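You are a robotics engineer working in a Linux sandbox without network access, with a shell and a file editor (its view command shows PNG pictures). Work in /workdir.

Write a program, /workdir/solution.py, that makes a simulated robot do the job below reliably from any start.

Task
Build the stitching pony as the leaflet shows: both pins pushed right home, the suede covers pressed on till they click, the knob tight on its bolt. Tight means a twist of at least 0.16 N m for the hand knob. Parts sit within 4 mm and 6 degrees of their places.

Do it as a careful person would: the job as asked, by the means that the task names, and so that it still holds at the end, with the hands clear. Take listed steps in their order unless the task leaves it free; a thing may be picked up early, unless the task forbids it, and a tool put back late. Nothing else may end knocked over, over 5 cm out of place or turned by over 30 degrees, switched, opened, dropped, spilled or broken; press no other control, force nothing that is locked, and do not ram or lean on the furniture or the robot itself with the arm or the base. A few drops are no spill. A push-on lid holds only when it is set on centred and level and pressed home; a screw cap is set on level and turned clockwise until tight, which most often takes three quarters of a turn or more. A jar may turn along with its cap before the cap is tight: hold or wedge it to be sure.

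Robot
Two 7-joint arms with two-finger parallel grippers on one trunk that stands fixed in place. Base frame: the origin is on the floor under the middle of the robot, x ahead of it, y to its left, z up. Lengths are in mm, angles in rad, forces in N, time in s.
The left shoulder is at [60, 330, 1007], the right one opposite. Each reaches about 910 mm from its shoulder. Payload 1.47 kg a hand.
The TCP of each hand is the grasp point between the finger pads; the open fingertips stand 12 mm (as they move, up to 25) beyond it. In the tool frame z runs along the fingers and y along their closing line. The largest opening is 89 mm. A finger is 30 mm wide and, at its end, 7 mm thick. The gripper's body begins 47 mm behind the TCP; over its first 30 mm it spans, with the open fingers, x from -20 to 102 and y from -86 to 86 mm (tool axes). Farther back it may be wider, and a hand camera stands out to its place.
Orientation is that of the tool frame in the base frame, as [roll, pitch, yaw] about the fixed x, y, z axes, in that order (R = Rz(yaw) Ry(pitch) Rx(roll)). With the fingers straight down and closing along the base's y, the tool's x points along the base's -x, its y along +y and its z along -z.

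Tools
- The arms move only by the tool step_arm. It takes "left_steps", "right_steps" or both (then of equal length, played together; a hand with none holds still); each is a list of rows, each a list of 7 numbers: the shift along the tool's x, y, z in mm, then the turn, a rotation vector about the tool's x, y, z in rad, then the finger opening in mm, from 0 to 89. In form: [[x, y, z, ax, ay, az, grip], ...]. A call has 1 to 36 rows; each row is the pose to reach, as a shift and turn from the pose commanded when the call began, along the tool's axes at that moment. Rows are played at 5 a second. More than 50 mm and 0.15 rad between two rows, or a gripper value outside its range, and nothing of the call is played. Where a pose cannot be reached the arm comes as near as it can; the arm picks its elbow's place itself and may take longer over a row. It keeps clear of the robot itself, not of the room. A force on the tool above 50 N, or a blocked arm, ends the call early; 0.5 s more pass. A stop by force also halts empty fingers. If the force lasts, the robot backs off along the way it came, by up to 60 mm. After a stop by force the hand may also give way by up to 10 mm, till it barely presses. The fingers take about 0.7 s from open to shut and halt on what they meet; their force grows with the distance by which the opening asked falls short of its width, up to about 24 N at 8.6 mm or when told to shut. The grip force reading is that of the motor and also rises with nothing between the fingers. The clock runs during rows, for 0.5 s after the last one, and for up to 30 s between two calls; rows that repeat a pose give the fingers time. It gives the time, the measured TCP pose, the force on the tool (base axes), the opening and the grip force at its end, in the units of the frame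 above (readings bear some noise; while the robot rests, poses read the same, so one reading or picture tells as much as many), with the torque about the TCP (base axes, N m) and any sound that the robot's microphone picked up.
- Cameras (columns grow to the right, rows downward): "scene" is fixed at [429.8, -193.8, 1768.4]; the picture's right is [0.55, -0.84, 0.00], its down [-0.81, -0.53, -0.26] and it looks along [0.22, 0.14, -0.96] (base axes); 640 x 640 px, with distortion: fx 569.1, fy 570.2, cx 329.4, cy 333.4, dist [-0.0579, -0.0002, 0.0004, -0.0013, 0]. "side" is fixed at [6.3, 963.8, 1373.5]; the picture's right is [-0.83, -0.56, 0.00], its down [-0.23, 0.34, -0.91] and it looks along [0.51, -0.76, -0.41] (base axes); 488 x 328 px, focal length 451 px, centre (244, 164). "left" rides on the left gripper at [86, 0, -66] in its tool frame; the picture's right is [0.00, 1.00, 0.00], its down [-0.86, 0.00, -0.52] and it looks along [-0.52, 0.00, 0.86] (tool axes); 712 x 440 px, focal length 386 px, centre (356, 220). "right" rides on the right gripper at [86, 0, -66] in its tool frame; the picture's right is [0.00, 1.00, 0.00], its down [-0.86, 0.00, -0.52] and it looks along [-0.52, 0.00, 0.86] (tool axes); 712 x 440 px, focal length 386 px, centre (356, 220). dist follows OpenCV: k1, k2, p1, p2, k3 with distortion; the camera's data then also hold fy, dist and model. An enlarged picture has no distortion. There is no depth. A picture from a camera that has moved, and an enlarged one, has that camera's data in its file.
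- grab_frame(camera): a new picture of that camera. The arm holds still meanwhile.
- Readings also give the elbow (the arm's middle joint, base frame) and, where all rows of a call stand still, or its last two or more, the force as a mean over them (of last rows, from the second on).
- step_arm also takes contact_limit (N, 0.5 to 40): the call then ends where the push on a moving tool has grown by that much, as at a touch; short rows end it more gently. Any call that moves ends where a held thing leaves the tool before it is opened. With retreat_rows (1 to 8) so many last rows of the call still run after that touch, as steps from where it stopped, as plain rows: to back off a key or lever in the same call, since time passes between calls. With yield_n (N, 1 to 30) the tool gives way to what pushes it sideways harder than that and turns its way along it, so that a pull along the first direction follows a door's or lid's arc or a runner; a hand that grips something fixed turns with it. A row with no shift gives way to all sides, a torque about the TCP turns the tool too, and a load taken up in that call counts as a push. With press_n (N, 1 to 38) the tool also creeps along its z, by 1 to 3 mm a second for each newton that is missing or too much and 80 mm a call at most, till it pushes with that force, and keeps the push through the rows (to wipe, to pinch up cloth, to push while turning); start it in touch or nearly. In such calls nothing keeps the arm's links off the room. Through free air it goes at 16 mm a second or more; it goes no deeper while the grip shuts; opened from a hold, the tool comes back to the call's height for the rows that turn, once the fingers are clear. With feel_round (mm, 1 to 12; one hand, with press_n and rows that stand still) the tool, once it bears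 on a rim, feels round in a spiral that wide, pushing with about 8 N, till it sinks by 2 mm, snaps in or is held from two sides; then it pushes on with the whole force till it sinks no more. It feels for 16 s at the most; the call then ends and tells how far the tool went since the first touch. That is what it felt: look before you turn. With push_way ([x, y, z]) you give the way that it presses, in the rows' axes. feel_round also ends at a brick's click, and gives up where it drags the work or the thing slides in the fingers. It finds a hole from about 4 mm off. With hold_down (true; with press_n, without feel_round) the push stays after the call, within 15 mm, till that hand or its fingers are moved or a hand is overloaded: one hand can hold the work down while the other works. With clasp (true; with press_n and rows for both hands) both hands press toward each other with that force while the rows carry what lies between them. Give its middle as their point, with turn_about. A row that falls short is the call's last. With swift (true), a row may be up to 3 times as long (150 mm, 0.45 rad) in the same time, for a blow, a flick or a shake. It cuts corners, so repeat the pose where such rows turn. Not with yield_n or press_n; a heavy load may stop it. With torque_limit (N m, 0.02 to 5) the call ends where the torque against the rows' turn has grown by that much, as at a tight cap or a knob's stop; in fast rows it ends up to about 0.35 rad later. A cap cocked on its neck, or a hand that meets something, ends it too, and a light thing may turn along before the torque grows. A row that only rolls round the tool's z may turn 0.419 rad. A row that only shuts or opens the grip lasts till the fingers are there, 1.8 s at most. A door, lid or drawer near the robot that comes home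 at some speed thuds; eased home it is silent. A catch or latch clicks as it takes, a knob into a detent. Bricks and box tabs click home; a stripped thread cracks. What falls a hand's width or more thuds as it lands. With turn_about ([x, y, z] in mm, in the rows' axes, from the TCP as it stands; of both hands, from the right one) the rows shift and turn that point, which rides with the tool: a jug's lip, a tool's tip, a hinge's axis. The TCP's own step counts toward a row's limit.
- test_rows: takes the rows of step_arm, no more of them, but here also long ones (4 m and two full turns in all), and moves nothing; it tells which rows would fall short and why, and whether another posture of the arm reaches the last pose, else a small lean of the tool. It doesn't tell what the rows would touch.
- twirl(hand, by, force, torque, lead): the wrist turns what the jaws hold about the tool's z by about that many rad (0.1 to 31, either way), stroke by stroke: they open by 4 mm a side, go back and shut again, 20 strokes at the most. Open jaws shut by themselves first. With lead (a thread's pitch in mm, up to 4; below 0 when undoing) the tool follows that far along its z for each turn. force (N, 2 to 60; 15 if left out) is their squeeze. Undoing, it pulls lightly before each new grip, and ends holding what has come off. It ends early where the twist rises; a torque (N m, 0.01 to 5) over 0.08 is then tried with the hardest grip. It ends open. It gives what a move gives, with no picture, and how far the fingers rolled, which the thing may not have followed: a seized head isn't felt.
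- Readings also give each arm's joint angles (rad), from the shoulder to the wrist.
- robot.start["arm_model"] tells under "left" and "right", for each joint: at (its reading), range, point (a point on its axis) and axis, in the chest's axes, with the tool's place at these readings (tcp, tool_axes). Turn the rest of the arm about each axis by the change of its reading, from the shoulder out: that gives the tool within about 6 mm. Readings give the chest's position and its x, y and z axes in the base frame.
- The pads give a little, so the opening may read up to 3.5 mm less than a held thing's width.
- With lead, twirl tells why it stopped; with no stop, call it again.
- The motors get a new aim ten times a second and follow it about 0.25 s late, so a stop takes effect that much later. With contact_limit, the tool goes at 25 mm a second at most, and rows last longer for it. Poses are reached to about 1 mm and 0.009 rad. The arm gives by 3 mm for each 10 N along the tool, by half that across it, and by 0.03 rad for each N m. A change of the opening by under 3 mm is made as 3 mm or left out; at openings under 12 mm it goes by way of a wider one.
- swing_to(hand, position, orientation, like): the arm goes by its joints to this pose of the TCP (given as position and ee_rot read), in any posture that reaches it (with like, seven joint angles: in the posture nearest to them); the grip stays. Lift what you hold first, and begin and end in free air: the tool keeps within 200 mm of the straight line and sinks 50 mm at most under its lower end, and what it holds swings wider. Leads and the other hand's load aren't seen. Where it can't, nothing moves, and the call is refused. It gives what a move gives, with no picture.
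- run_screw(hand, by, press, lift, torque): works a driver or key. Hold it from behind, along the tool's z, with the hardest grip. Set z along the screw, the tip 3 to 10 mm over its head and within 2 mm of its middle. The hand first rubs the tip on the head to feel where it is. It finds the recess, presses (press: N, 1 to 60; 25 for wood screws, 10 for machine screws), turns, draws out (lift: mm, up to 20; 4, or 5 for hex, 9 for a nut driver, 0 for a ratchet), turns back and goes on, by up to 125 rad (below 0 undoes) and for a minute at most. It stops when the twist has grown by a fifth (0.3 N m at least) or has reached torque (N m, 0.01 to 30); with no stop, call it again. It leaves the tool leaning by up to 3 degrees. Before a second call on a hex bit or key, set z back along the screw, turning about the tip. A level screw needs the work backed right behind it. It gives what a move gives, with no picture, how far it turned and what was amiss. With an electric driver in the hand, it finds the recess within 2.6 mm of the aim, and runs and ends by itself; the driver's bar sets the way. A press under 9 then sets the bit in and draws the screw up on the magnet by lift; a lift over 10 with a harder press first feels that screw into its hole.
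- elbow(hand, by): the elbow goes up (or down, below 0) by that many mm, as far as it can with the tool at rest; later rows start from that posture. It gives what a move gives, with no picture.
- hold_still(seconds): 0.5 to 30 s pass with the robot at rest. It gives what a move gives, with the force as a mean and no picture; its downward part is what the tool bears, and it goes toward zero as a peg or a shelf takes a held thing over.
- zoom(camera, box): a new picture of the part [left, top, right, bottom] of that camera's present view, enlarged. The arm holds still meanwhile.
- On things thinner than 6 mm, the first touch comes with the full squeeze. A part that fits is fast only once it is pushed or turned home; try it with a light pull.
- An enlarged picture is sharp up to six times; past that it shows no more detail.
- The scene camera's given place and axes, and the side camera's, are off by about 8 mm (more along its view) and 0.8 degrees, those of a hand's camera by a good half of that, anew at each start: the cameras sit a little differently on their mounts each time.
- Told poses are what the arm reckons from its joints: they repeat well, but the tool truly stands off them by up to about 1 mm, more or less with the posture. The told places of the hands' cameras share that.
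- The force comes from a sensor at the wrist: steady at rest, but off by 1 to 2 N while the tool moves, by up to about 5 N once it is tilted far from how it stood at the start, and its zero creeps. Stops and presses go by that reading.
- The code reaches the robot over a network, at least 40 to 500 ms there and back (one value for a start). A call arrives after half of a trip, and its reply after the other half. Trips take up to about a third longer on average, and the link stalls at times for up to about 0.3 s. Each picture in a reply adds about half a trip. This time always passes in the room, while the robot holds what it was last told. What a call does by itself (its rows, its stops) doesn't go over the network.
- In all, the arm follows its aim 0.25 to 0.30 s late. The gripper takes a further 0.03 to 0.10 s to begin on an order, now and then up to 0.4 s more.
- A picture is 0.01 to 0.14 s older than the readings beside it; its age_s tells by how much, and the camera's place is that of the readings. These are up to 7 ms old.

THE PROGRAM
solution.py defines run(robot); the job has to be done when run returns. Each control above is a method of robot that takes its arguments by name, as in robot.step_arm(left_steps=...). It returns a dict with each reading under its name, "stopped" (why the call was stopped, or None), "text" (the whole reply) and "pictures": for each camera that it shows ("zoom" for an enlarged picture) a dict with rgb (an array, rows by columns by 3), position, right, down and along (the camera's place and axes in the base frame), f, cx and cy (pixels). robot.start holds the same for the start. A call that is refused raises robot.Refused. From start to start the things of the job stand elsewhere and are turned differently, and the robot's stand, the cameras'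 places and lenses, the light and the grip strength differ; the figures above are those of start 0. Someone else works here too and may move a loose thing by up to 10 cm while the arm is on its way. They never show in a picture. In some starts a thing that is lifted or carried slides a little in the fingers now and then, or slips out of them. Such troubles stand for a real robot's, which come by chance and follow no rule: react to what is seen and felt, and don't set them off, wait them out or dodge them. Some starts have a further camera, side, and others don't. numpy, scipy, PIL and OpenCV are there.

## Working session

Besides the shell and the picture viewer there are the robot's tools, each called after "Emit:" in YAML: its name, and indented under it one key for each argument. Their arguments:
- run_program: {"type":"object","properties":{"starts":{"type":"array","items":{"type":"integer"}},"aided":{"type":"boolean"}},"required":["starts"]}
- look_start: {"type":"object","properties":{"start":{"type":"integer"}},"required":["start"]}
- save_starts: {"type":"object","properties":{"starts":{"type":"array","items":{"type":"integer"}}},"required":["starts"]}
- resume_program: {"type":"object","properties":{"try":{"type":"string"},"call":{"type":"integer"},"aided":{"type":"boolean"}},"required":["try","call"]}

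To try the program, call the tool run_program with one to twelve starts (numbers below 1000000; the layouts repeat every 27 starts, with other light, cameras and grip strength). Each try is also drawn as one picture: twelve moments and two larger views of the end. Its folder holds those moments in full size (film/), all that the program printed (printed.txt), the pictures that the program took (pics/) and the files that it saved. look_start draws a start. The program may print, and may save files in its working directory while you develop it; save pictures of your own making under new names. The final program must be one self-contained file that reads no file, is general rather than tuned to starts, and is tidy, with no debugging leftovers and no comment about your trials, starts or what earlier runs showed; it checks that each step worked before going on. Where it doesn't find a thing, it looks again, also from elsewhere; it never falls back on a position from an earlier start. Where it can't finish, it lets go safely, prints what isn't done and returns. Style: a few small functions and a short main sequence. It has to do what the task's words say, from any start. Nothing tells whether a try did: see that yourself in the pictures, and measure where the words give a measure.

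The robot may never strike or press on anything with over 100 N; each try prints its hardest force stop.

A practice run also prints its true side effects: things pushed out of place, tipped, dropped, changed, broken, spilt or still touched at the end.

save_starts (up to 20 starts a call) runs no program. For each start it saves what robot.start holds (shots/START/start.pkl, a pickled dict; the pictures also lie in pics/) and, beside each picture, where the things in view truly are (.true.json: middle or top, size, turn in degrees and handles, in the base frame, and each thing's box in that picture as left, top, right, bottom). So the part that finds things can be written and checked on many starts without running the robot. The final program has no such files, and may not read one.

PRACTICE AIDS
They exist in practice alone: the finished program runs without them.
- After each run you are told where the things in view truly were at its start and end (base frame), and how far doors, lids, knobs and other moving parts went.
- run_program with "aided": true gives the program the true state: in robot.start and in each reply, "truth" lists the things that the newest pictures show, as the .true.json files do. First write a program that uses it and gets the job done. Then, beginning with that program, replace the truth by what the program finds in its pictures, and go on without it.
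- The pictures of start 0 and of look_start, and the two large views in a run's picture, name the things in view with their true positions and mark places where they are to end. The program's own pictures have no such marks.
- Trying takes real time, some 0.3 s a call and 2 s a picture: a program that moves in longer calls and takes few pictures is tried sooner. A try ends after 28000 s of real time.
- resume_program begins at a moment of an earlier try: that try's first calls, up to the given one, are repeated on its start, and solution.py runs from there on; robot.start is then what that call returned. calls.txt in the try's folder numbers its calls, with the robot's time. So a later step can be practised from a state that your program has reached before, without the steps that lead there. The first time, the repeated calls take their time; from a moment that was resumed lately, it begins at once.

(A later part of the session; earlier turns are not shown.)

```bash
cd /workdir && cat src/j_hands.py src/i_seats.py
```

```text
# ---------------------------------------------------------------- taking, measuring and letting go

NUDGED = trust((0.004, 0.004, 0.03), (2, 2, 1))
DRIFT = trust(0.003, 1.5)
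FINE = (4, 2.5, 1.5, 1.2)


def recheck(cell, thing, views, weight, poses=()):
    """Correct a thing's pose by the views, and make sure that it is still there, or clearly at one of the other poses."""
    copy, others = cell.looks_of(thing)
    copy = best_fit([copy, *map(copy.at, poses)], views, weight, FINE, others, lead=12).thing
    lenses = {view.lens: DRIFT for view in views if view.lens.kind == "own lens" and thing.kind in ("base", *BOARDS)}
    fit({copy: weight, **lenses}, views, (6, *FINE) if lenses else FINE[1:], others)
    if (confirmed(copy, views, others) - 0.42).sum() < -5:
        thing.sure = thing.place is not None
        raise Trouble(f"the {thing.kind} isn't where it was")
    cell.move(thing, copy.T)


def see_load(arm, views, seat):
    """Measure how the load sits between the fingers: about as it did, unless its own camera and all views together clearly show that it has slid."""
    thing, pads, others = arm.load, (fingertip(arm.span) - 8) * Z, arm.cell.known(arm.load)
    slips = [np.eye(4)] + [turn(s * angle * Y, pads) for s in SIDES for angle in (0.15, 0.35)]
    slips += [shift(6 * s * way) for s in SIDES for way in (X, Z)]
    skew = 0.003 if thing.kind in ("spacer", "jaw", "cover") else 0.03
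    weight = trust((skew, 0.12, skew), (3, 0.5, 3), arm.T, apply(arm.T, pads) - thing.middle)
    kept = best_fit([thing.at(thing.T)], views, 20 * weight, FINE, others)
    slid = best_fit([thing.at(arm.T @ slip @ arm.hold) for slip in slips], views, weight, FINE, others, thing)
    possible = seat.short(slid.thing) < np.inf or gap(apply(slid.thing.T, thing.shape.skin), others).min() > -3
    own = [(confirmed(match.thing, views[:1], others) - 0.45).sum() for match in (kept, slid)]
    clear = min(slid.evidence - kept.evidence, own[1] - own[0]) > (8 if len(views) > 1 else 30)
    thing.T = (slid if possible and clear else kept).thing.T
    arm.carry(thing)


def see_seat(arm, seat):
    """Measure the seat's carrier and host in new pictures, and give these."""
    cell, views, mouth = arm.cell, [arm.picture()], seat.mouth(seat.T)
    if seat.carrier:
        views += [] if arm.other.parked else [arm.other.picture()]
        if in_sight(mouth[None], cell.scene.eye, arm.body()[:2] + arm.other.body()[:2], 5)[0]:
            views.append(cell.picture(mouth, 120))
        for view in views[1:]:
            view.lens = Thing("own lens", view.lens.T, view.lens.shape)
        recheck(cell, seat.carrier, views, NUDGED, [shift(by * seat.axis) @ seat.carrier.T for by in (6, 12) if seat.steady])
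    if seat.host is not seat.carrier:
        host, play = seat.host, 2 if seat.host.kind == "bolt" else 1
        host.T = seat.carrier.T @ host.place
        slides = [host.T @ shift(-by * Z) for by in (2, 5, 8, 12) if host.kind == "bolt" and arm.other.span is None]
        recheck(cell, host, views, trust(0.015 * play, 0.5 * play, lever=host.T[:3, 3] - host.middle), slides)
    return views


def see_rest(cell, thing, seat, views):
    """Measure how far a part stands out of its seat. It can only be in line with it, and no deeper than home unless it is a screw."""
    home, deepest = seat.T @ frame(Z, (inv(seat.T) @ thing.T)[:3, 0]), -10 * (thing.kind == "knob")
    home = min(home @ SYMMETRIES[thing.kind], key=lambda T: norm(rotvec(inv(T) @ thing.T)))
    short = max((apply(home, thing.shape.middle) - thing.middle) @ seat.axis, deepest)
    thing.T, *poses = [shift(-by * seat.axis) @ home for by in (short, *np.arange(deepest, seat.depth, 4))]
    recheck(cell, thing, views, trust(0.02, 1), poses)


def see_sunk(cell, thing, seats):
    """If a part reaches into its hole or over its peg, measure it from the side. Gives whether it is seen there."""
    overlap = -gap(apply(thing.T, thing.shape.skin), cell.built("base", *RESTS), table=False).min()
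    for seat in seats:
        if overlap > 1 and norm(np.cross(apply(seat.T, thing.shape.middle) - thing.middle, seat.axis)) < 9:
            thing.sure = True
            with contextlib.suppress(Trouble):
                see_rest(cell, thing, seat, looks(nearer_arm(cell, thing), thing.middle, 180, ((-1, -0.2, 0.4), (-1, 0.3, 0.9))))
            return thing.sure


def watch(arm, seat):
    """Bring the idle hand's camera to where it sees the seat's mouth from the side that the working hand's camera can't tell."""
    mouth, side = seat.mouth(seat.T), arm.T[:3, 1] if seat.axis[2] < -0.5 else np.cross(Z, seat.axis)
    side = unit(side * (1, 1, 0)) * np.sign(side @ (arm.other.chain.shoulder - mouth))
    with contextlib.suppress(Trouble):
        arm.other.look(mouth - 12 * seat.axis, 190, side + 0.45 * Z + 0.5 * unit(arm.T[:3, 2] * (1, 1, 0)) * (not seat.steady))


def grip(plan, thing):
    """Shut the hand on a thing as planned, after a last look at it."""
    arm, grasp = plan.arm, inv(thing.T) @ plan.start
    arm.open(opening(plan.width))
    arm.go(*plan.source.path(plan.start), but=[thing])
    recheck(arm.cell, thing, [arm.picture()], trust(0.02, 1))
    tool = thing.T @ grasp
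    arm.line(tool @ shift(0, 0, -30), 20) or arm.line(tool, 4, contact_limit=7)
    if norm((arm.T - tool)[:3, 3]) < 3:
        arm.open(0)
        if abs(arm.width - plan.width) < 3.5:
            arm.span = arm.width
            return grasp
    arm.open(opening(plan.width))
    arm.line(tool @ shift(0, 0, -HOVER), 15)
    raise Trouble(f"the {arm.name} hand got no good hold on the {thing.kind}")


def pick(plan, thing):
    arm = plan.arm
    arm.other.park()
    grasp = grip(plan, thing)
    thing.T = arm.T @ inv(grasp)
    arm.carry(thing)
    if stopped := arm.line(shift(plan.source.way) @ arm.aim, 8):
        raise Trouble(f"the {thing.kind} doesn't come free: {stopped}")


def steady(arm, thing):
    """Hold a part of the pony, with the fingers side by side so that they don't lift it. The bolt is held right home."""
    station = Station(arm, thing, thing.T, 0 * Z)
    station.prices += 3 * np.abs(station.tools[..., 2, 1])
    if not (plan := cheapest([(station, station)])):
        raise Trouble(f"the {arm.name} hand can't get at the {thing.kind}")
    grip(plan, thing)
    arm.reserve(arm.T)
    if thing.kind == "bolt":
        home = arm.cell.base.T @ thing.place
        arm.line(shift((0.5 - (inv(home) @ thing.T)[2, 3]) * home[:3, 2]) @ arm.aim, 2)


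def let_go(arm):
    width, arm.span = arm.span, None
    arm.carry(None)
    arm.open(opening(width))
    arm.line(arm.aim @ shift(0, 0, -HOVER), 12)
    arm.reserve()


# ---------------------------------------------------------------- where the parts go

# On the base: the place, the way in, how deep that is, the part that receives it and the one to hold against the push.
FITS = {
    "spacer": (shift(0, 0, 18), -Z, 40, "base", None),
    "jaw": (shift(-23.3, 0, 26), -Z, 48, "base", None),
    "pin": (frame(X, Y, (-43.6, 12, 43)), X, 74, "base", "base"),
    "cover": (shift(-9.3, 0, 196.5), -Z, 20, "jaw", None),
    "bolt": (frame(X, Y, (-31.3, 0, 125)), X, 84.2, "jaw", "base"),
    "washer": (frame(X, Y, (34.1, 0, 125)), -X, 21.6, "bolt", "bolt"),
    "knob": (frame(X, Y, (46.5, 0, 125)), -X, 6.4, "bolt", "bolt"),
    "wax": (shift(100, 0, 6), -Z, 12, "base", None),
    "post": (shift(-100, 0, 6), -Z, 12, "base", None),
    "reel": (shift(-100, 0, 18), -Z, 58, "post", None)}
SPARE = {"washer": 3.3}  # how far the fingers may keep a part from its place
STANDOFF = 14
STROKE = rad(120)

# Where the boards hold parts: the board, the place on it and how deep that is.
HOLDERS = {
    "jaw": [("jaw board", shift(x, 85, 9) @ S, 28) for x in (-70, 20) for S in spins(2)],
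    "pin": [("jaw board", frame(X, Z, (-75, -25, 25)), 6), ("parts board", frame(-X, Z, (69.7, -95, 25)), 6)],
    "bolt": [("jaw board", frame(X, Z, (-46, -95.3, 25)), 6)],
    "washer": [("parts board", frame(X, Z, (-75.5, -15, 23)), 7)]}

# Which of its own directions may point up when a part is set down for a new grasp, if not just z.
STANDS = {"spacer": (Z, -Z, X, Y), "cover": (Z, -Z, X), "pin": (X, Z), "bolt": (X, Z), "knob": (Z, -Z), "post": (Z, X)}


class Seat:
    """A place for a part, on a carrier or else on the table. The host is the part that receives it."""

    def __init__(self, cell, kind, place, carrier=None, way=-Z, depth=0, host=None, steady=None, price=0):
        self.kind, self.place, self.carrier, self.way, self.depth = kind, place, carrier, way, depth
        self.host, self.steady, self.price = host or carrier, steady, price
        self.spare = SPARE.get(kind, 0) if host else 0
        self.arms = cell.arms if not steady else [cell.left if self.axis[1] < 0 else cell.right]

    @property
    def axis(self):
        return self.carrier.T[:3, :3] @ self.way if self.carrier else self.way

    @property
    def T(self):
        T = self.carrier.T @ self.place if self.carrier else self.place
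        if self.host is self.carrier:
            return T
        off = apply(self.host.T @ inv(self.carrier.T @ self.host.place), self.mouth(T)) - self.mouth(T)
        return shift(off - (off @ self.axis) * self.axis) @ T

    def mouth(self, T):
        """Where the part first meets its host on the way to this pose."""
        return T[:3, 3] + self.axis * ((SHAPES[self.kind].corners @ T[:3, :3].T @ self.axis).max() - self.depth)

    def short(self, thing):
        """How far the part stands out of the seat; infinite if it isn't in line with it."""
        short = (apply(self.T, thing.shape.middle) - thing.middle) @ self.axis
        stray = thing.shape.distance(apply(inv(self.T) @ shift(short * self.axis) @ thing.T, thing.shape.corners)).max()
        return short if stray < 6 and short > -14 else np.inf

    def station(self, arm, thing, choice=None, T=None):
        T = shift(-self.spare * self.axis) @ (self.T if T is None else T)
        station = Station(arm, thing, T, -(self.depth + STANDOFF) * self.axis, choice)
        if self.kind == "knob" and self.steady:
            off_axis = norm(np.cross(station.tools[..., :3, 3] - self.T[:3, 3], self.axis), axis=-1)
            station.prices[(off_axis > 1) | (station.tools[..., :3, 2] @ self.axis < 0.999)] = np.inf
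            station.stroke = STROKE
        return station


def open_seats(cell, kind):
    """The places on the pony where a part of this kind is still missing."""
    place, way, depth, host, steady = FITS[kind]
    seats = []
    for S in spins(PARTS.count(kind)):
        if not any(np.allclose(thing.place, S @ place) for thing in cell.built(kind)):
            hosts = sorted(cell.built(host), key=lambda thing: norm((thing.place - S @ place)[:3, 3]))
            seats.append(Seat(cell, kind, S @ place, cell.base, apply(S, way), depth, hosts[0], steady and cell.built(steady)[0]))
    return seats


def base_price(cell, T):
    """How ill a pose suits the base: it is best between the boards and across the robot, with the post's end to the left."""
    (front, middle), (post,), (x, y, z) = table_front(cell), cell.loose("post"), T[:3, 3]
    room = gap(apply(T, cell.base.shape.spread(6)), cell.known(cell.base), 20, False).min()
    askew = norm(rotvec(T @ turn(np.pi / 2 * Z))) + abs(z - TABLE) / 10
    return (abs(x - max(front + 75, 530)) / 25 + abs(y - middle) / 30 + 8 * askew + max(70 - abs(x - post.middle[0]), 0) / 20
            + (20 / room if room > 3 else 50))


def base_seats(cell):
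    front, middle = table_front(cell)
    poses = [shift(max(front + 75, 530) + x, middle + y, TABLE) @ turn((yaw - np.pi / 2) * Z)
             for x, y, yaw in itertools.product(range(-20, 200, 10), range(-30, 31, 10), (0, -0.15, 0.15))]
    return sorted([Seat(cell, "base", T, price=base_price(cell, T)) for T in poses], key=lambda seat: seat.price)[:3]


def standing(shape, up):
    """The pose in which the shape rests at the origin on the side opposite to up."""
    planes, weight = ConvexHull(shape.corners).equations, shape.skin.mean(0)
    down = planes[(planes[:, :3] @ up / -(planes[:, :3] @ weight + planes[:, 3])).argmin(), :3]
    T = inv(frame(-down, X + Y + Z, shape.middle))
    return shift(0, 0, -lowest(shape, T[None])[0]) @ T


def free_spots(cell, thing):
    """Points on the table or on a board, in different regions, each with the radius of the free room round it."""
    front, middle = table_front(cell)
    origin, free = np.array([front, middle - 500]), np.pad(np.ones((240, 498), np.uint8), 1)
    for other in cell.known(thing):
        for k, hull in enumerate(other.shape.hulls):
            outline = cv2.convexHull(((apply(other.T, hull.points)[:, :2] - origin)[:, ::-1] / 2).astype(np.int32))
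            cv2.drawContours(free, [outline], 0, 0, 1 if other.kind in BOARDS and k == 0 else cv2.FILLED)
    room = 2 * cv2.distanceTransform(free, cv2.DIST_L2, 5).ravel()
    points = origin + 2 * np.indices(free.shape).reshape(2, -1).T
    anchors = [(540, middle + y) for y in (-330, -180, 180, 330)] + [(660, middle + y) for y in (-130, 0, 130)]
    for k in {(np.minimum(room, 65) - norm(points - anchor, axis=1) / 4).argmax() for anchor in anchors}:
        on_board = gap(np.r_[points[k], TABLE + 4], boards(cell), table=False) < 0
        yield np.r_[points[k], TABLE + 9 * on_board], room[k]


def stages(cell, thing):
    """Seats where a part can wait for a new grasp."""
    if thing is cell.base:
        return base_seats(cell)
    seats, spots = [], list(free_spots(cell, thing))
    for up in STANDS.get(thing.kind, (Z,)):
        T = standing(thing.shape, up)
        radius = norm(apply(T, thing.shape.corners)[:, :2], axis=1).max()
        tippy = apply(T, thing.shape.corners)[:, 2].max() / radius / 2
        seats += [Seat(cell, thing.kind, shift(spot) @ S @ T, price=tippy + 60 / room)
                  for spot, room in spots if room > radius + 6 for S in spins(12)]
    for kind, place, depth in HOLDERS.get(thing.kind, ()):
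        seat = Seat(cell, thing.kind, place, cell.loose(kind)[0], depth=depth)
        if seat.short(thing) > 5 and gap(apply(seat.T, thing.shape.skin), cell.known(thing, seat.carrier), table=False).min() > 4:
            seats.append(seat)
    return seats


def plan_via_stage(cell, thing, starts, ends):
    """A plan that sets the part down so that a second grasp can serve one of the end stations, or at least is likelier to."""
    def outlook(seat):
        there, on = (min([(offers[seat][s.arm] + s.prices.min(0)).min() for s in stations], default=0) for stations in (starts, ends))
        return seat.price + there + min(on, 12 + sum(min(offer.min(), 5) for offer in offers[seat].values()))

    seats, fallback = stages(cell, thing), None
    offers = {seat: {arm: seat.station(arm, thing).prices.min(0) + grasps(thing.kind)[2] for arm in cell.arms} for seat in seats}
    for seat in seats:
        seat.price += cell.random.random()
    for _ in range(min(len(seats), 16)):
        seats.remove(seat := min(seats, key=outlook))
        stations = {arm: seat.station(arm, thing) for arm in cell.arms}
        if plan := cheapest([(start, stations[start.arm]) for start in starts]):
            if not ends or cheapest([(stations[end.arm], end) for end in ends]):
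                return plan, seat
            fallback = fallback or (plan, seat)
        for other in seats:
            other.price += norm(apply(other.T, thing.shape.middle) - apply(seat.T, thing.shape.middle)) < 30
    return fallback


def way_out(thing, seats):
    """The shift that frees a part: back along its way in if it is part way into a seat, else upward."""
    for seat in seats:
        if seat.short(thing) < seat.depth:
            return -(seat.depth + STANDOFF - seat.short(thing)) * seat.axis
    return 60 * Z


def plan_move(cell, thing, seats):
    """A plan that takes the part to the first of the seats that one grasp can serve, else to a stage, and that seat."""
    starts = {arm: Station(arm, thing, thing.T, way_out(thing, seats)) for arm in cell.arms}
    ends = [[seat.station(arm, thing) for arm in seat.arms] for seat in seats]
    for seat, stations in zip(seats, ends):
        if plan := cheapest([(starts[end.arm], end) for end in stations]):
            return plan, seat
    return plan_via_stage(cell, thing, list(starts.values()), ends and ends[0])


def burden(cell, thing):
    """A loose part that lies on this one, if there is any."""
    rising = carry([shift(0, 0, z) @ thing.T for z in (6, 12, 20, 30)], thing.shape.skin)
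    for other in cell.loose(*RESTS):
        if other is not thing and other.sure and gap(rising, [other], table=False).min() < min(gap(apply(thing.T, thing.shape.skin), [other], table=False).min() - 1, -2):
            return other


def neighbour(cell, thing):
    """A loose part that stands close to this one, if there is any."""
    near = [other for other in cell.loose(*RESTS) if other is not thing and other.sure
            and gap(apply(thing.T, thing.shape.skin), [other], 40, False).min() < 35]
    return near[cell.random.integers(len(near))] if near else None


def next_part(cell, kind):
    """The loose part of this kind to take next, and the open seats in the order that leaves its twin the nearer one."""
    def rank(thing):
        entered = any(seat.short(thing) < seat.depth for seat in seats)
        return not entered, not thing.sure, bool(burden(cell, thing)), thing.T[2, 2] > 0.995, -thing.T[2, 0]

    seats = open_seats(cell, kind)
    thing, *twins = sorted(cell.loose(kind), key=rank)
    sign, point = (-1, twins[0].middle) if twins and twins[0].sure else (1, thing.middle)
    return thing, sorted(seats, key=lambda seat: sign * norm(seat.T[:3, 3] - point))
```

```bash
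cd /workdir && cat src/d_find.py src/h_look.py
```

```text
# ---------------------------------------------------------------- finding things

# Colours from shade to light, as log(red/green), log(green/blue) and log(green), all relative to the table's grey.
WOOD, BRASS = ((0.35, 0.55, -0.7), (0.19, 0.22, 0.35)), ((0.45, 1.28, -0.4), (0.32, 0.55, -0.33))
PALE = ((0.16, 0.28, 0.18), (0.12, 0.15, 0.45))
COLOURS = {
    "table": ((0, 0, -0.5), (0, 0, 0.15)), "leaflet": ((0.08, 0.1, 0.2), (0.06, 0.05, 0.7)), "board": PALE, "jaw board": PALE, "parts board": PALE,
    "base": ((0.42, 0.35, -1.3), (0.16, 0, -0.05)), "spacer": WOOD, "jaw": WOOD, "pin": ((1.07, 0.21, -1.09), (0.6, -0.02, -0.37)),
    "cover": ((0.76, 1.06, -1.28), (0.6, 0.58, -0.24)), "bolt": ((0.12, 0.2, -0.62), (0.01, -0.04, 0.41)), "washer": BRASS,
    "knob": ((0.18, 0.29, -1.15), (0.01, -0.1, -0.47)), "post": BRASS, "wax": ((0.43, 1.12, -0.48), (0.24, 0.62, 0.41)),
    "reel": ((0.22, 0.43, -0.4), (0.09, 0.13, 0.49))}

# Which of its own directions points up when a part is at rest.
RESTS = {"spacer": (Z, -Z, X, Y), "jaw": (Z, X, -X, Y, -Y), "cover": (Z, -Z, X, Y), "pin": (X, X, X, Z), "bolt": (X, X, X, Z),
         "washer": (X, Z), "knob": (Z, Z, -Z, X), "post": (Z, X), "wax": (Z, Z, X), "reel": (Z, Z, X)}
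SIGHTS = unit(np.vstack([Z, -Z] + [ring(np.sin(a), np.cos(a), round(16 * np.sin(a))) for a in rad(np.arange(1, 8) * 22.5)]))


def tint(rgb):
    r, g, b = np.moveaxis(np.log(rgb + np.float32(6)), -1, 0)
    return np.stack([r - g, g - b, g], -1)


def set_grey(views):
    """Tell the views' lens how the table's top looks through it: it is the bluest thing there."""
    grid, found = box(np.arange(500, 900, 12), np.arange(-500, 500, 12), (TABLE,)), []
    for view in views:
        pixels, depth = view.project(grid)
        u, v = pixels[view.covers(pixels) & (depth > 0)].astype(int).T
        found.append(tint(view.levels[0][v, u]))
    found = np.vstack(found)
    warmth = found[:, :2].sum(1)
    views[0].lens.grey = np.median(found[warmth < np.percentile(warmth, 10) + 0.06], axis=0)


def colour_map(view, kind):
    """How likely each pixel of the half-size picture shows this kind of thing."""
    if not view.colours:
        scale = np.array([0.03, 0.06, 0.2], np.float32)
        tints = (tint(view.levels[1]) - view.lens.grey.astype(np.float32)) / scale
        for colour in set(COLOURS.values()):
            a, b = np.array(colour, np.float32) / scale
            along = np.clip((tints - a) @ (b - a) / ((b - a) @ (b - a)), 0, 1)[..., None]
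            view.colours[colour] = (1 + ((tints - a - along * (b - a)) ** 2).sum(-1) / 4) ** -3
        total = sum(view.colours.values()) + 0.01
        view.colours = {colour: (255 * odds / total).astype(np.uint8) for colour, odds in view.colours.items()}
    return view.colours[COLOURS[kind]]


def grain(image):
    """The picture's edges as vectors of twice their gradient's angle, at most 1 long."""
    gx, gy = (cv2.Sobel(image, cv2.CV_32F, k, 1 - k) / (8 * (image + np.float32(25))) for k in (1, 0))
    edges = np.dstack([(gx**2 - gy**2).sum(2), (2 * gx * gy).sum(2)])
    return edges / (norm(edges, axis=2, keepdims=True) + 0.06**2)


@functools.cache
def sketches(kind):
    """Per line of sight: 32 edge points, their tangents and 16 points in the coloured part, in homogeneous columns."""
    shape = SHAPES[kind]
    skin = shape.skin[shape.skin[:, 2] < 0] if kind == "pin" else shape.skin
    inner = 0.85 * skin[np.random.default_rng(0).choice(len(skin), 16)] + 0.15 * skin.mean(0)
    table = []
    for sight in SIGHTS:
        edges = shape.outline(shape.middle + 600 * sight)
        edges = edges[np.linspace(0, len(edges) - 1, 32).astype(int)]
        table.append(np.c_[np.r_[edges[:, 3:6], edges[:, :3], inner], np.arange(80) >= 32].T)
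    return np.array(table, np.float32)


def unexplained(view, known):
    """A half-size mask that is 0 where the picture shows a hand or a known thing that others don't lie on."""
    mask = np.ones(view.levels[1].shape[:2], np.float32)
    for thing in (*known, *view.blockers):
        if thing.kind in (*RESTS, "leaflet", "fingers"):
            for hull in thing.shape.hulls:
                pixels, depth = view.project(apply(thing.T, hull.points))
                if depth.min() > 10:
                    cv2.fillConvexPoly(mask, cv2.convexHull((pixels / 2).round().astype(np.int32)), 0)
    return mask


class Clues:
    """What the views show of the colour and the edges of a kind of thing, where no known thing explains it."""

    def __init__(self, kind, views, known, near):
        self.kind, self.shape, self.views, self.known = kind, SHAPES[kind], views, known
        self.sizes = [norm(view.eye - near) / view.f for view in views]
        self.masks, self.colours = [unexplained(view, known) for view in views], []
        for view, size, mask in zip(views, self.sizes, self.masks):
            colour = colour_map(view, kind) * mask / 255
            self.colours.append(mask * (colour - 0.7 * cv2.blur(colour, (int(1.3 * self.shape.radius / size),) * 2)))

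    def focus(self, blur):
        """Take the edges from pictures whose pixels are about this wide (mm)."""
        self.edges = []
        for view, size, mask in zip(self.views, self.sizes, self.masks):
            level = int(np.clip(np.log2(blur / size) + 0.5, 1, 3))
            edges = grain(view.levels[level])
            mask = cv2.resize(cv2.erode(mask, None), edges.shape[1::-1], interpolation=cv2.INTER_AREA)
            self.edges.append((2**level, np.dstack([edges * mask[..., None], mask])))

    def likeness(self, poses):
        total, count = np.zeros(len(poses)), np.ones(len(poses))
        for view, (scale, edges), colour in zip(self.views, self.edges, self.colours):
            M = (inv(view.T) @ poses)[:, :3].astype(np.float32)
            middle = M @ np.r_[self.shape.middle, 1]
            size = view.f / np.maximum(middle[:, 2:], 1)
            seen = view.covers(size * middle[:, :2] + view.centre, -0.5 * size[:, 0] * self.shape.radius) & (middle[:, 2] > 50)
            if seen.any():
                local = M[seen] @ sketches(self.kind)[(np.einsum("nij,ni->nj", M[seen, :, :3], middle[seen]) @ SIGHTS.T).argmin(1)]
                flat = local[:, :2, 32:] / np.maximum(local[:, 2:, 32:], 1)
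                du, dv = np.moveaxis(local[:, :2, :32] - flat[..., :32] * local[:, 2:, :32], 1, 0)
                u, v = np.moveaxis(np.float32(view.f) * flat + view.centre[:, None].astype(np.float32), 1, 0)
                cos, sin, shown = cv2.split(cv2.remap(edges, u[:, :32] / scale, v[:, :32] / scale, cv2.INTER_LINEAR))
                total[seen] += ((cos * (dv**2 - du**2) - 2 * sin * du * dv) / (du**2 + dv**2 + 1e-6)).mean(1)
                total[seen] += cv2.remap(colour, u[:, 32:] / 2, v[:, 32:] / 2, cv2.INTER_LINEAR).mean(1)
                count[seen] += 0.3 + 0.7 * shown.mean(1)
        return total / count

    def best(self, poses, count, apart):
        """The best poses that stay out of the known things, without those that put the shape nearly where a better one does."""
        scores = self.likeness(poses)
        order = np.argsort(-scores)[:20 * count]
        clash = (gap(carry(poses[order], sketches(self.kind)[0, :3, 64:].T), self.known, 1, False) < -0.3).mean(1)
        poses = poses[order[np.argsort(clash - scores[order])]]
        axes = poses[:, :3, :3] * (self.shape.high - self.shape.low) / 2
        marks = np.c_[carry(poses, np.array([self.shape.middle, self.shape.skin.mean(0)])).reshape(-1, 6),
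                      (axes @ np.swapaxes(axes, 1, 2)).reshape(-1, 9) / self.shape.radius / 2]
        chosen, free = [], np.ones(len(poses), bool)
        while free.any() and len(chosen) < count:
            chosen.append(free.argmax())
            free &= norm(marks - marks[chosen[-1]], axis=1) > apart
        return poses[chosen]

    def spots(self, area, count, random):
        """Random points low over the area, mostly where the views agree on the colour."""
        step = 5 if self.kind in RESTS else 15
        grid = np.stack(np.meshgrid(*(np.arange(*span, step) for span in area), TABLE + np.array([8, 20, 35])), -1)
        grid, votes, seen = grid.reshape(len(grid), -1, 3), 0, 1
        for view, colour in zip(self.views, self.colours):
            pixels = view.project(grid)[0]
            votes, seen = votes + cv2.remap(colour, (pixels / 2).astype(np.float32), None, cv2.INTER_LINEAR), seen + view.covers(pixels)
        odds = (np.maximum(votes / seen, 0).ravel() + 0.02) ** 2
        return grid.reshape(-1, 3)[random.choice(len(odds), count, p=odds / odds.sum())] + random.uniform(-step / 2, step / 2, (count, 3))


def lowest(shape, poses):
    return (poses[:, 2, :3] @ shape.corners.T).min(1) + poses[:, 2, 3]


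def rest_poses(kind):
    return np.array([inv(frame(up, X + Y + Z)) for up in RESTS.get(kind, (Z,))])


def guesses(kind, spots, random):
    """Random poses in which this kind of thing covers the spots and rests on the table or a little above it."""
    count, loose = len(spots), kind in RESTS
    spin, tilt = random.uniform(0, 2 * np.pi, (2, count)), loose * random.choice((0, 0.2), count) * random.normal(size=count)
    poses = np.tile(np.eye(4), (count, 1, 1))
    poses[:, :3, :3] = about_z(spin[0]) @ about_y(tilt) @ about_z(spin[1])
    poses = poses @ random.choice(rest_poses(kind), count)
    poses[:, :3, 3] = spots - np.einsum("nij,nj->ni", poses[:, :3, :3], random.choice(sketches(kind)[0, :3, 64:].T, count))
    poses[:, 2, 3] += TABLE - lowest(SHAPES[kind], poses) + loose * random.choice((0, 9, 9, 16), count)
    return poses


def jiggled(kind, poses, by, random):
    """For each pose itself and eleven others near it."""
    shape, poses = SHAPES[kind], np.repeat(poses, 12, axis=0)
    steps = random.normal(0, by, (len(poses), 6)) * random.choice((0, 0, 1, 2), (len(poses), 6))
    steps *= 1 if kind in RESTS else (0, 0, 1, 1, 1, 0)
    steps[::12] = 0
    middles = carry(poses, shape.middle[None])[:, 0]
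    poses[:, :3, :3] = Rotation.from_rotvec(steps[:, :3] / shape.radius).as_matrix() @ poses[:, :3, :3]
    poses[:, :3, 3] = middles + steps[:, 3:] - poses[:, :3, :3] @ shape.middle
    poses[:, 2, 3] += np.maximum(TABLE - lowest(shape, poses), 0)
    return poses


def candidates(kind, views, area, known, random):
    """A few likely poses for a thing of this kind in the area: random guesses that have climbed to where they look best."""
    clues = Clues(kind, views, known, np.r_[np.mean(area, axis=1), TABLE])
    poses = guesses(kind, clues.spots(area, 12000, random), random)
    for share, count in ((1, 120), (2, 40), (3, 12)):
        blur = clues.shape.radius**0.5 / share
        clues.focus(blur)
        poses = clues.best(poses, count, 2 * blur)
        for _ in range(10):
            tries = jiggled(kind, poses, 0.7 * blur, random)
            poses = tries[12 * np.arange(len(poses)) + clues.likeness(tries).reshape(-1, 12).argmax(1)]
    return clues.best(poses, 3, 4 * blur)


def lookalikes(thing):
    """The thing as it is, and turned or slid in the ways that leave its outline nearly the same."""
    turns = {"spacer": (X, X / 2, -X / 2), "jaw": (Z,), "cover": (X,), "knob": (X, Z / 6), "wax": (X,), "bolt": (Z / 4,),
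             "base": (Z,), "board": (Z / 2,)}.get(thing.kind, ())
    slides = (-7, 7) if thing.kind in ("jaw", "pin", "bolt", "post") else ()
    centre = thing.shape.middle * (Z if thing.kind == "jaw" else 1)
    return [thing.at(thing.T @ T) for T in [turn(np.pi * way, centre) for way in (0 * Z, *turns)] + [shift(by * Z) for by in slides]]


def coloured(thing, views, others):
    """Whether the pictures show a part's colour where it is thought to be."""
    points, odds = apply(thing.T, sketches(thing.kind)[0, :3, 64:].T), [np.zeros(1)]
    for view in views:
        pixels, depth = view.project(points)
        u, v = (pixels[view.covers(pixels) & (depth > 20) & in_sight(points, view.eye, [*others, *view.blockers])] / 2).astype(int).T
        odds.append(colour_map(view, thing.kind)[v, u] / 255)
    return thing.kind not in RESTS or np.concatenate(odds).mean() > 0.12


SURE = 0.6


def find(kind, views, area, known, random, hints=(), searches=2):
    """The likeliest thing of this kind, from the hints or else in the area, and the share of its edges that is confirmed."""
    weight, reaches = LOOSE if kind in RESTS else LEVEL, np.array([1, 0.6, 0.35, 0.2]) * SHAPES[kind].radius ** 0.5
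    found, share, shape = list(hints), 0, hints[0].shape if hints else None
    for search in range(not hints, searches + 1):
        found += [Thing(kind, T, shape) for T in candidates(kind, views, area, known, random)] if search else []
        found = [thing for thing in found if coloured(thing, views, known)] or found
        thing = best_fit(found, views, weight, reaches[:3], known).thing
        thing, share, _ = best_fit(lookalikes(thing), views, weight, reaches[kind != "board":], known)
        if kind in RESTS and 0.4 < share and (share < 0.8 or len(views) < 3):
            poses = np.array([each.T for each in (lookalikes(thing) if len(views) < 3 else [thing])])
            thing, share, _ = best_fit(list(map(thing.at, jiggled(kind, poses, 4, random))), views, weight, reaches[1:], known)
        found, share = [thing], share * coloured(thing, views, known)
        if share > SURE:
            break
    return found[0], share


# ---------------------------------------------------------------- looking at the table

WORKTOP = np.array([(330, 1000), (-750, 750)])
BOARDS = ("board", "jaw board", "parts board")
PARTS = ("jaw", "jaw", "spacer", "cover", "cover", "knob", "wax", "reel", "post", "washer", "pin", "pin", "bolt")


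def around(point, radius):
    return point[:2, None] + (-radius, radius)


def boards(cell):
    """The two boards, the left one first."""
    return sorted(cell.loose(*BOARDS), key=lambda board: -board.middle[1])


def table_front(cell):
    """How near to the robot the table surely reaches, and its middle between the boards."""
    return min(apply(b.T, b.shape.corners)[:, 0].min() for b in boards(cell)), np.mean([b.middle[1] for b in boards(cell)])


def looks(arm, target, distance, directions):
    """The views from as many of the directions as the arm can reach."""
    views = []
    if arm.other.span is None:
        arm.other.park()
    for direction in directions:
        with contextlib.suppress(Trouble):
            views.append(arm.look(target, distance, np.array(direction)))
    return views


def table_views(cell):
    for arm in cell.arms:
        arm.park()
    views = [cell.picture(thing.middle + 40 * X, 260) for thing in (*boards(cell), cell.base)]
    for arm, board, s in zip(cell.arms, boards(cell), SIDES):
        views += looks(arm, board.middle + (30, -30 * s, 20), 380, ((-0.9, 0.3 * s, 1), (0, 0.7 * s, 1), Z, (-0.3, -0.8 * s, 1)))
        views += looks(arm, cell.base.middle, 300, ((0, 0.2 * s, 1), (-0.9, 0, 1)))
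    return views


def tile_views(cell):
    """All that the fixed camera sees of the table, piece by piece."""
    front, middle = table_front(cell)
    spots = box(front + np.array([130, 430]), middle + np.array([-480, -160, 160, 480]), (TABLE,))
    for arm in cell.arms:
        arm.park()
    return [cell.picture(spot, 230) for spot in spots if cell.scene.covers(cell.scene.project(spot)[0], -20)]


def nearer_arm(cell, thing):
    return cell.left if thing.middle[1] > table_front(cell)[1] / 2 else cell.right


def high_views(cell, thing):
    arm, spot = nearer_arm(cell, thing), np.r_[thing.middle[:2], TABLE]
    for each in cell.arms:
        each.park()
    return [cell.picture(spot, 260), *looks(arm, spot, 360, ((-0.7, 0, 1), (0, 0.6, 1), (0, -0.6, 1)))]


def close_views(cell, thing):
    """Two views from different sides, one of them onto a face with holes."""
    arm = nearer_arm(cell, thing)
    home = unit((arm.chain.shoulder - thing.middle) * (1, 1, 0))
    faces = [s * thing.T[:3, :3] @ normal for _, normal in thing.shape.marks for s in SIDES]
    face = max([face for face in faces if abs(face[2]) < 0.7] or [home], key=lambda face: face @ home)
    side = np.cross(Z, face)
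    distance = np.clip(2.7 * thing.shape.radius, 150, 280)
    directions = np.array([face + Z, 0.6 * np.sign(side @ home + 1e-6) * side - 0.2 * face + Z])
    return looks(arm, thing.middle, distance, directions + cell.random.normal(0, 0.12, (2, 3)))


def rough_layout(cell):
    """Find the big things in the fixed camera's picture. Till the parts are known, the arms keep above them all."""
    cell.things = [Thing("clutter", np.eye(4), Shape([box(*WORKTOP, (TABLE, TABLE + 200))], step=500))]
    for arm in cell.arms:
        arm.park()
    views, found = [cell.picture(np.array([600, 0, TABLE]), 5000)], []
    set_grey(views)
    for kind in ("board", "board", "base", "leaflet"):
        found.append(find(kind, views, WORKTOP + [[200 * (kind == "leaflet")], [0]], found, cell.random, searches=1)[0])
    cell.things, cell.base = cell.things + found, found[2]
    cell.front, middle = table_front(cell)
    cell.things += [Thing("wall", shift(0, middle - 660, 0)), Thing("trunk", np.eye(4))]
    return views


def calibrate(things, views, reaches):
    """Correct the cameras' places by things that lie level on the table."""
    fit({**dict.fromkeys(things, LEVEL), **{view.lens: MOUNT for view in views}}, views, reaches)


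def exact_layout(cell, views):
    """Measure the big things, and tell the boards apart."""
    for each in {view.lens for view in views}:
        set_grey([view for view in views if view.lens is each])
    plain, (leaflet,) = boards(cell), cell.loose("leaflet")
    calibrate((*plain, cell.base), views, (25, 18, 12, 8, 5, 3))
    cell.base, found = find("base", views, WORKTOP, [], cell.random, [cell.base])[0], []
    for kind in ("parts board", "jaw board"):
        hints = [Thing(kind, b.T @ S) for b in plain for S in spins(4) if all(norm(b.middle - t.middle) > 100 for t in found)]
        found.append(find(kind, views[::2], WORKTOP, found, cell.random, hints)[0])
    calibrate((*found, cell.base), views, (4, 3, 2, 1.2, 1.2))
    leaflet = find("leaflet", views, WORKTOP + [[200], [0]], found, cell.random, [leaflet], 1)[0]
    cell.things = [cell.base, *found, leaflet, *cell.loose("wall", "trunk")]


def survey(cell):
    exact_layout(cell, views := rough_layout(cell) + table_views(cell))
    corners = np.vstack([apply(thing.T, thing.shape.corners) for thing in (cell.base, *boards(cell))])
    area = np.c_[corners.min(0) - 40, corners.max(0) + (140, 40, 0)][:2]
    for kind in PARTS:
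        thing, share = find(kind, views[1:], area, cell.known(), cell.random)
        thing.sure = share > SURE
        cell.things.append(thing)
    for arm, s in zip(cell.arms[::-1], SIDES):
        views += looks(arm, cell.base.middle + 20 * Z, 150, ((-0.8, 0, 1), (0, -0.7 * s, 1), (0, 0.4 * s, 1)))
    calibrate((cell.base, *boards(cell)), views, (3, 2, 1.2, 1.2))
    return True


def locate(cell, thing):
    """Make sure where a thing is: from close by, else from higher up round its last place, else over the whole table."""
    def search(views, area, searches):
        copy, others = cell.looks_of(thing)
        return find(thing.kind, views, area, others, cell.random, [copy], searches)

    for wider in (None, high_views, tile_views, table_views)[not thing.sure:]:
        if wider:
            thing.sure = False
            found, share = search(wider(cell, thing), around(thing.middle, 220), 3) if wider is high_views else search(wider(cell), WORKTOP, 3)
            if share < 0.5:
                continue
            cell.move(thing, found.T)
            thing.sure = True
        found, share = search(close_views(cell, thing), around(thing.middle, 60), 1)
        if share > SURE:
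            return cell.move(thing, found.T)
    thing.sure = False
    raise Trouble(f"the {thing.kind} is nowhere to be seen")
```

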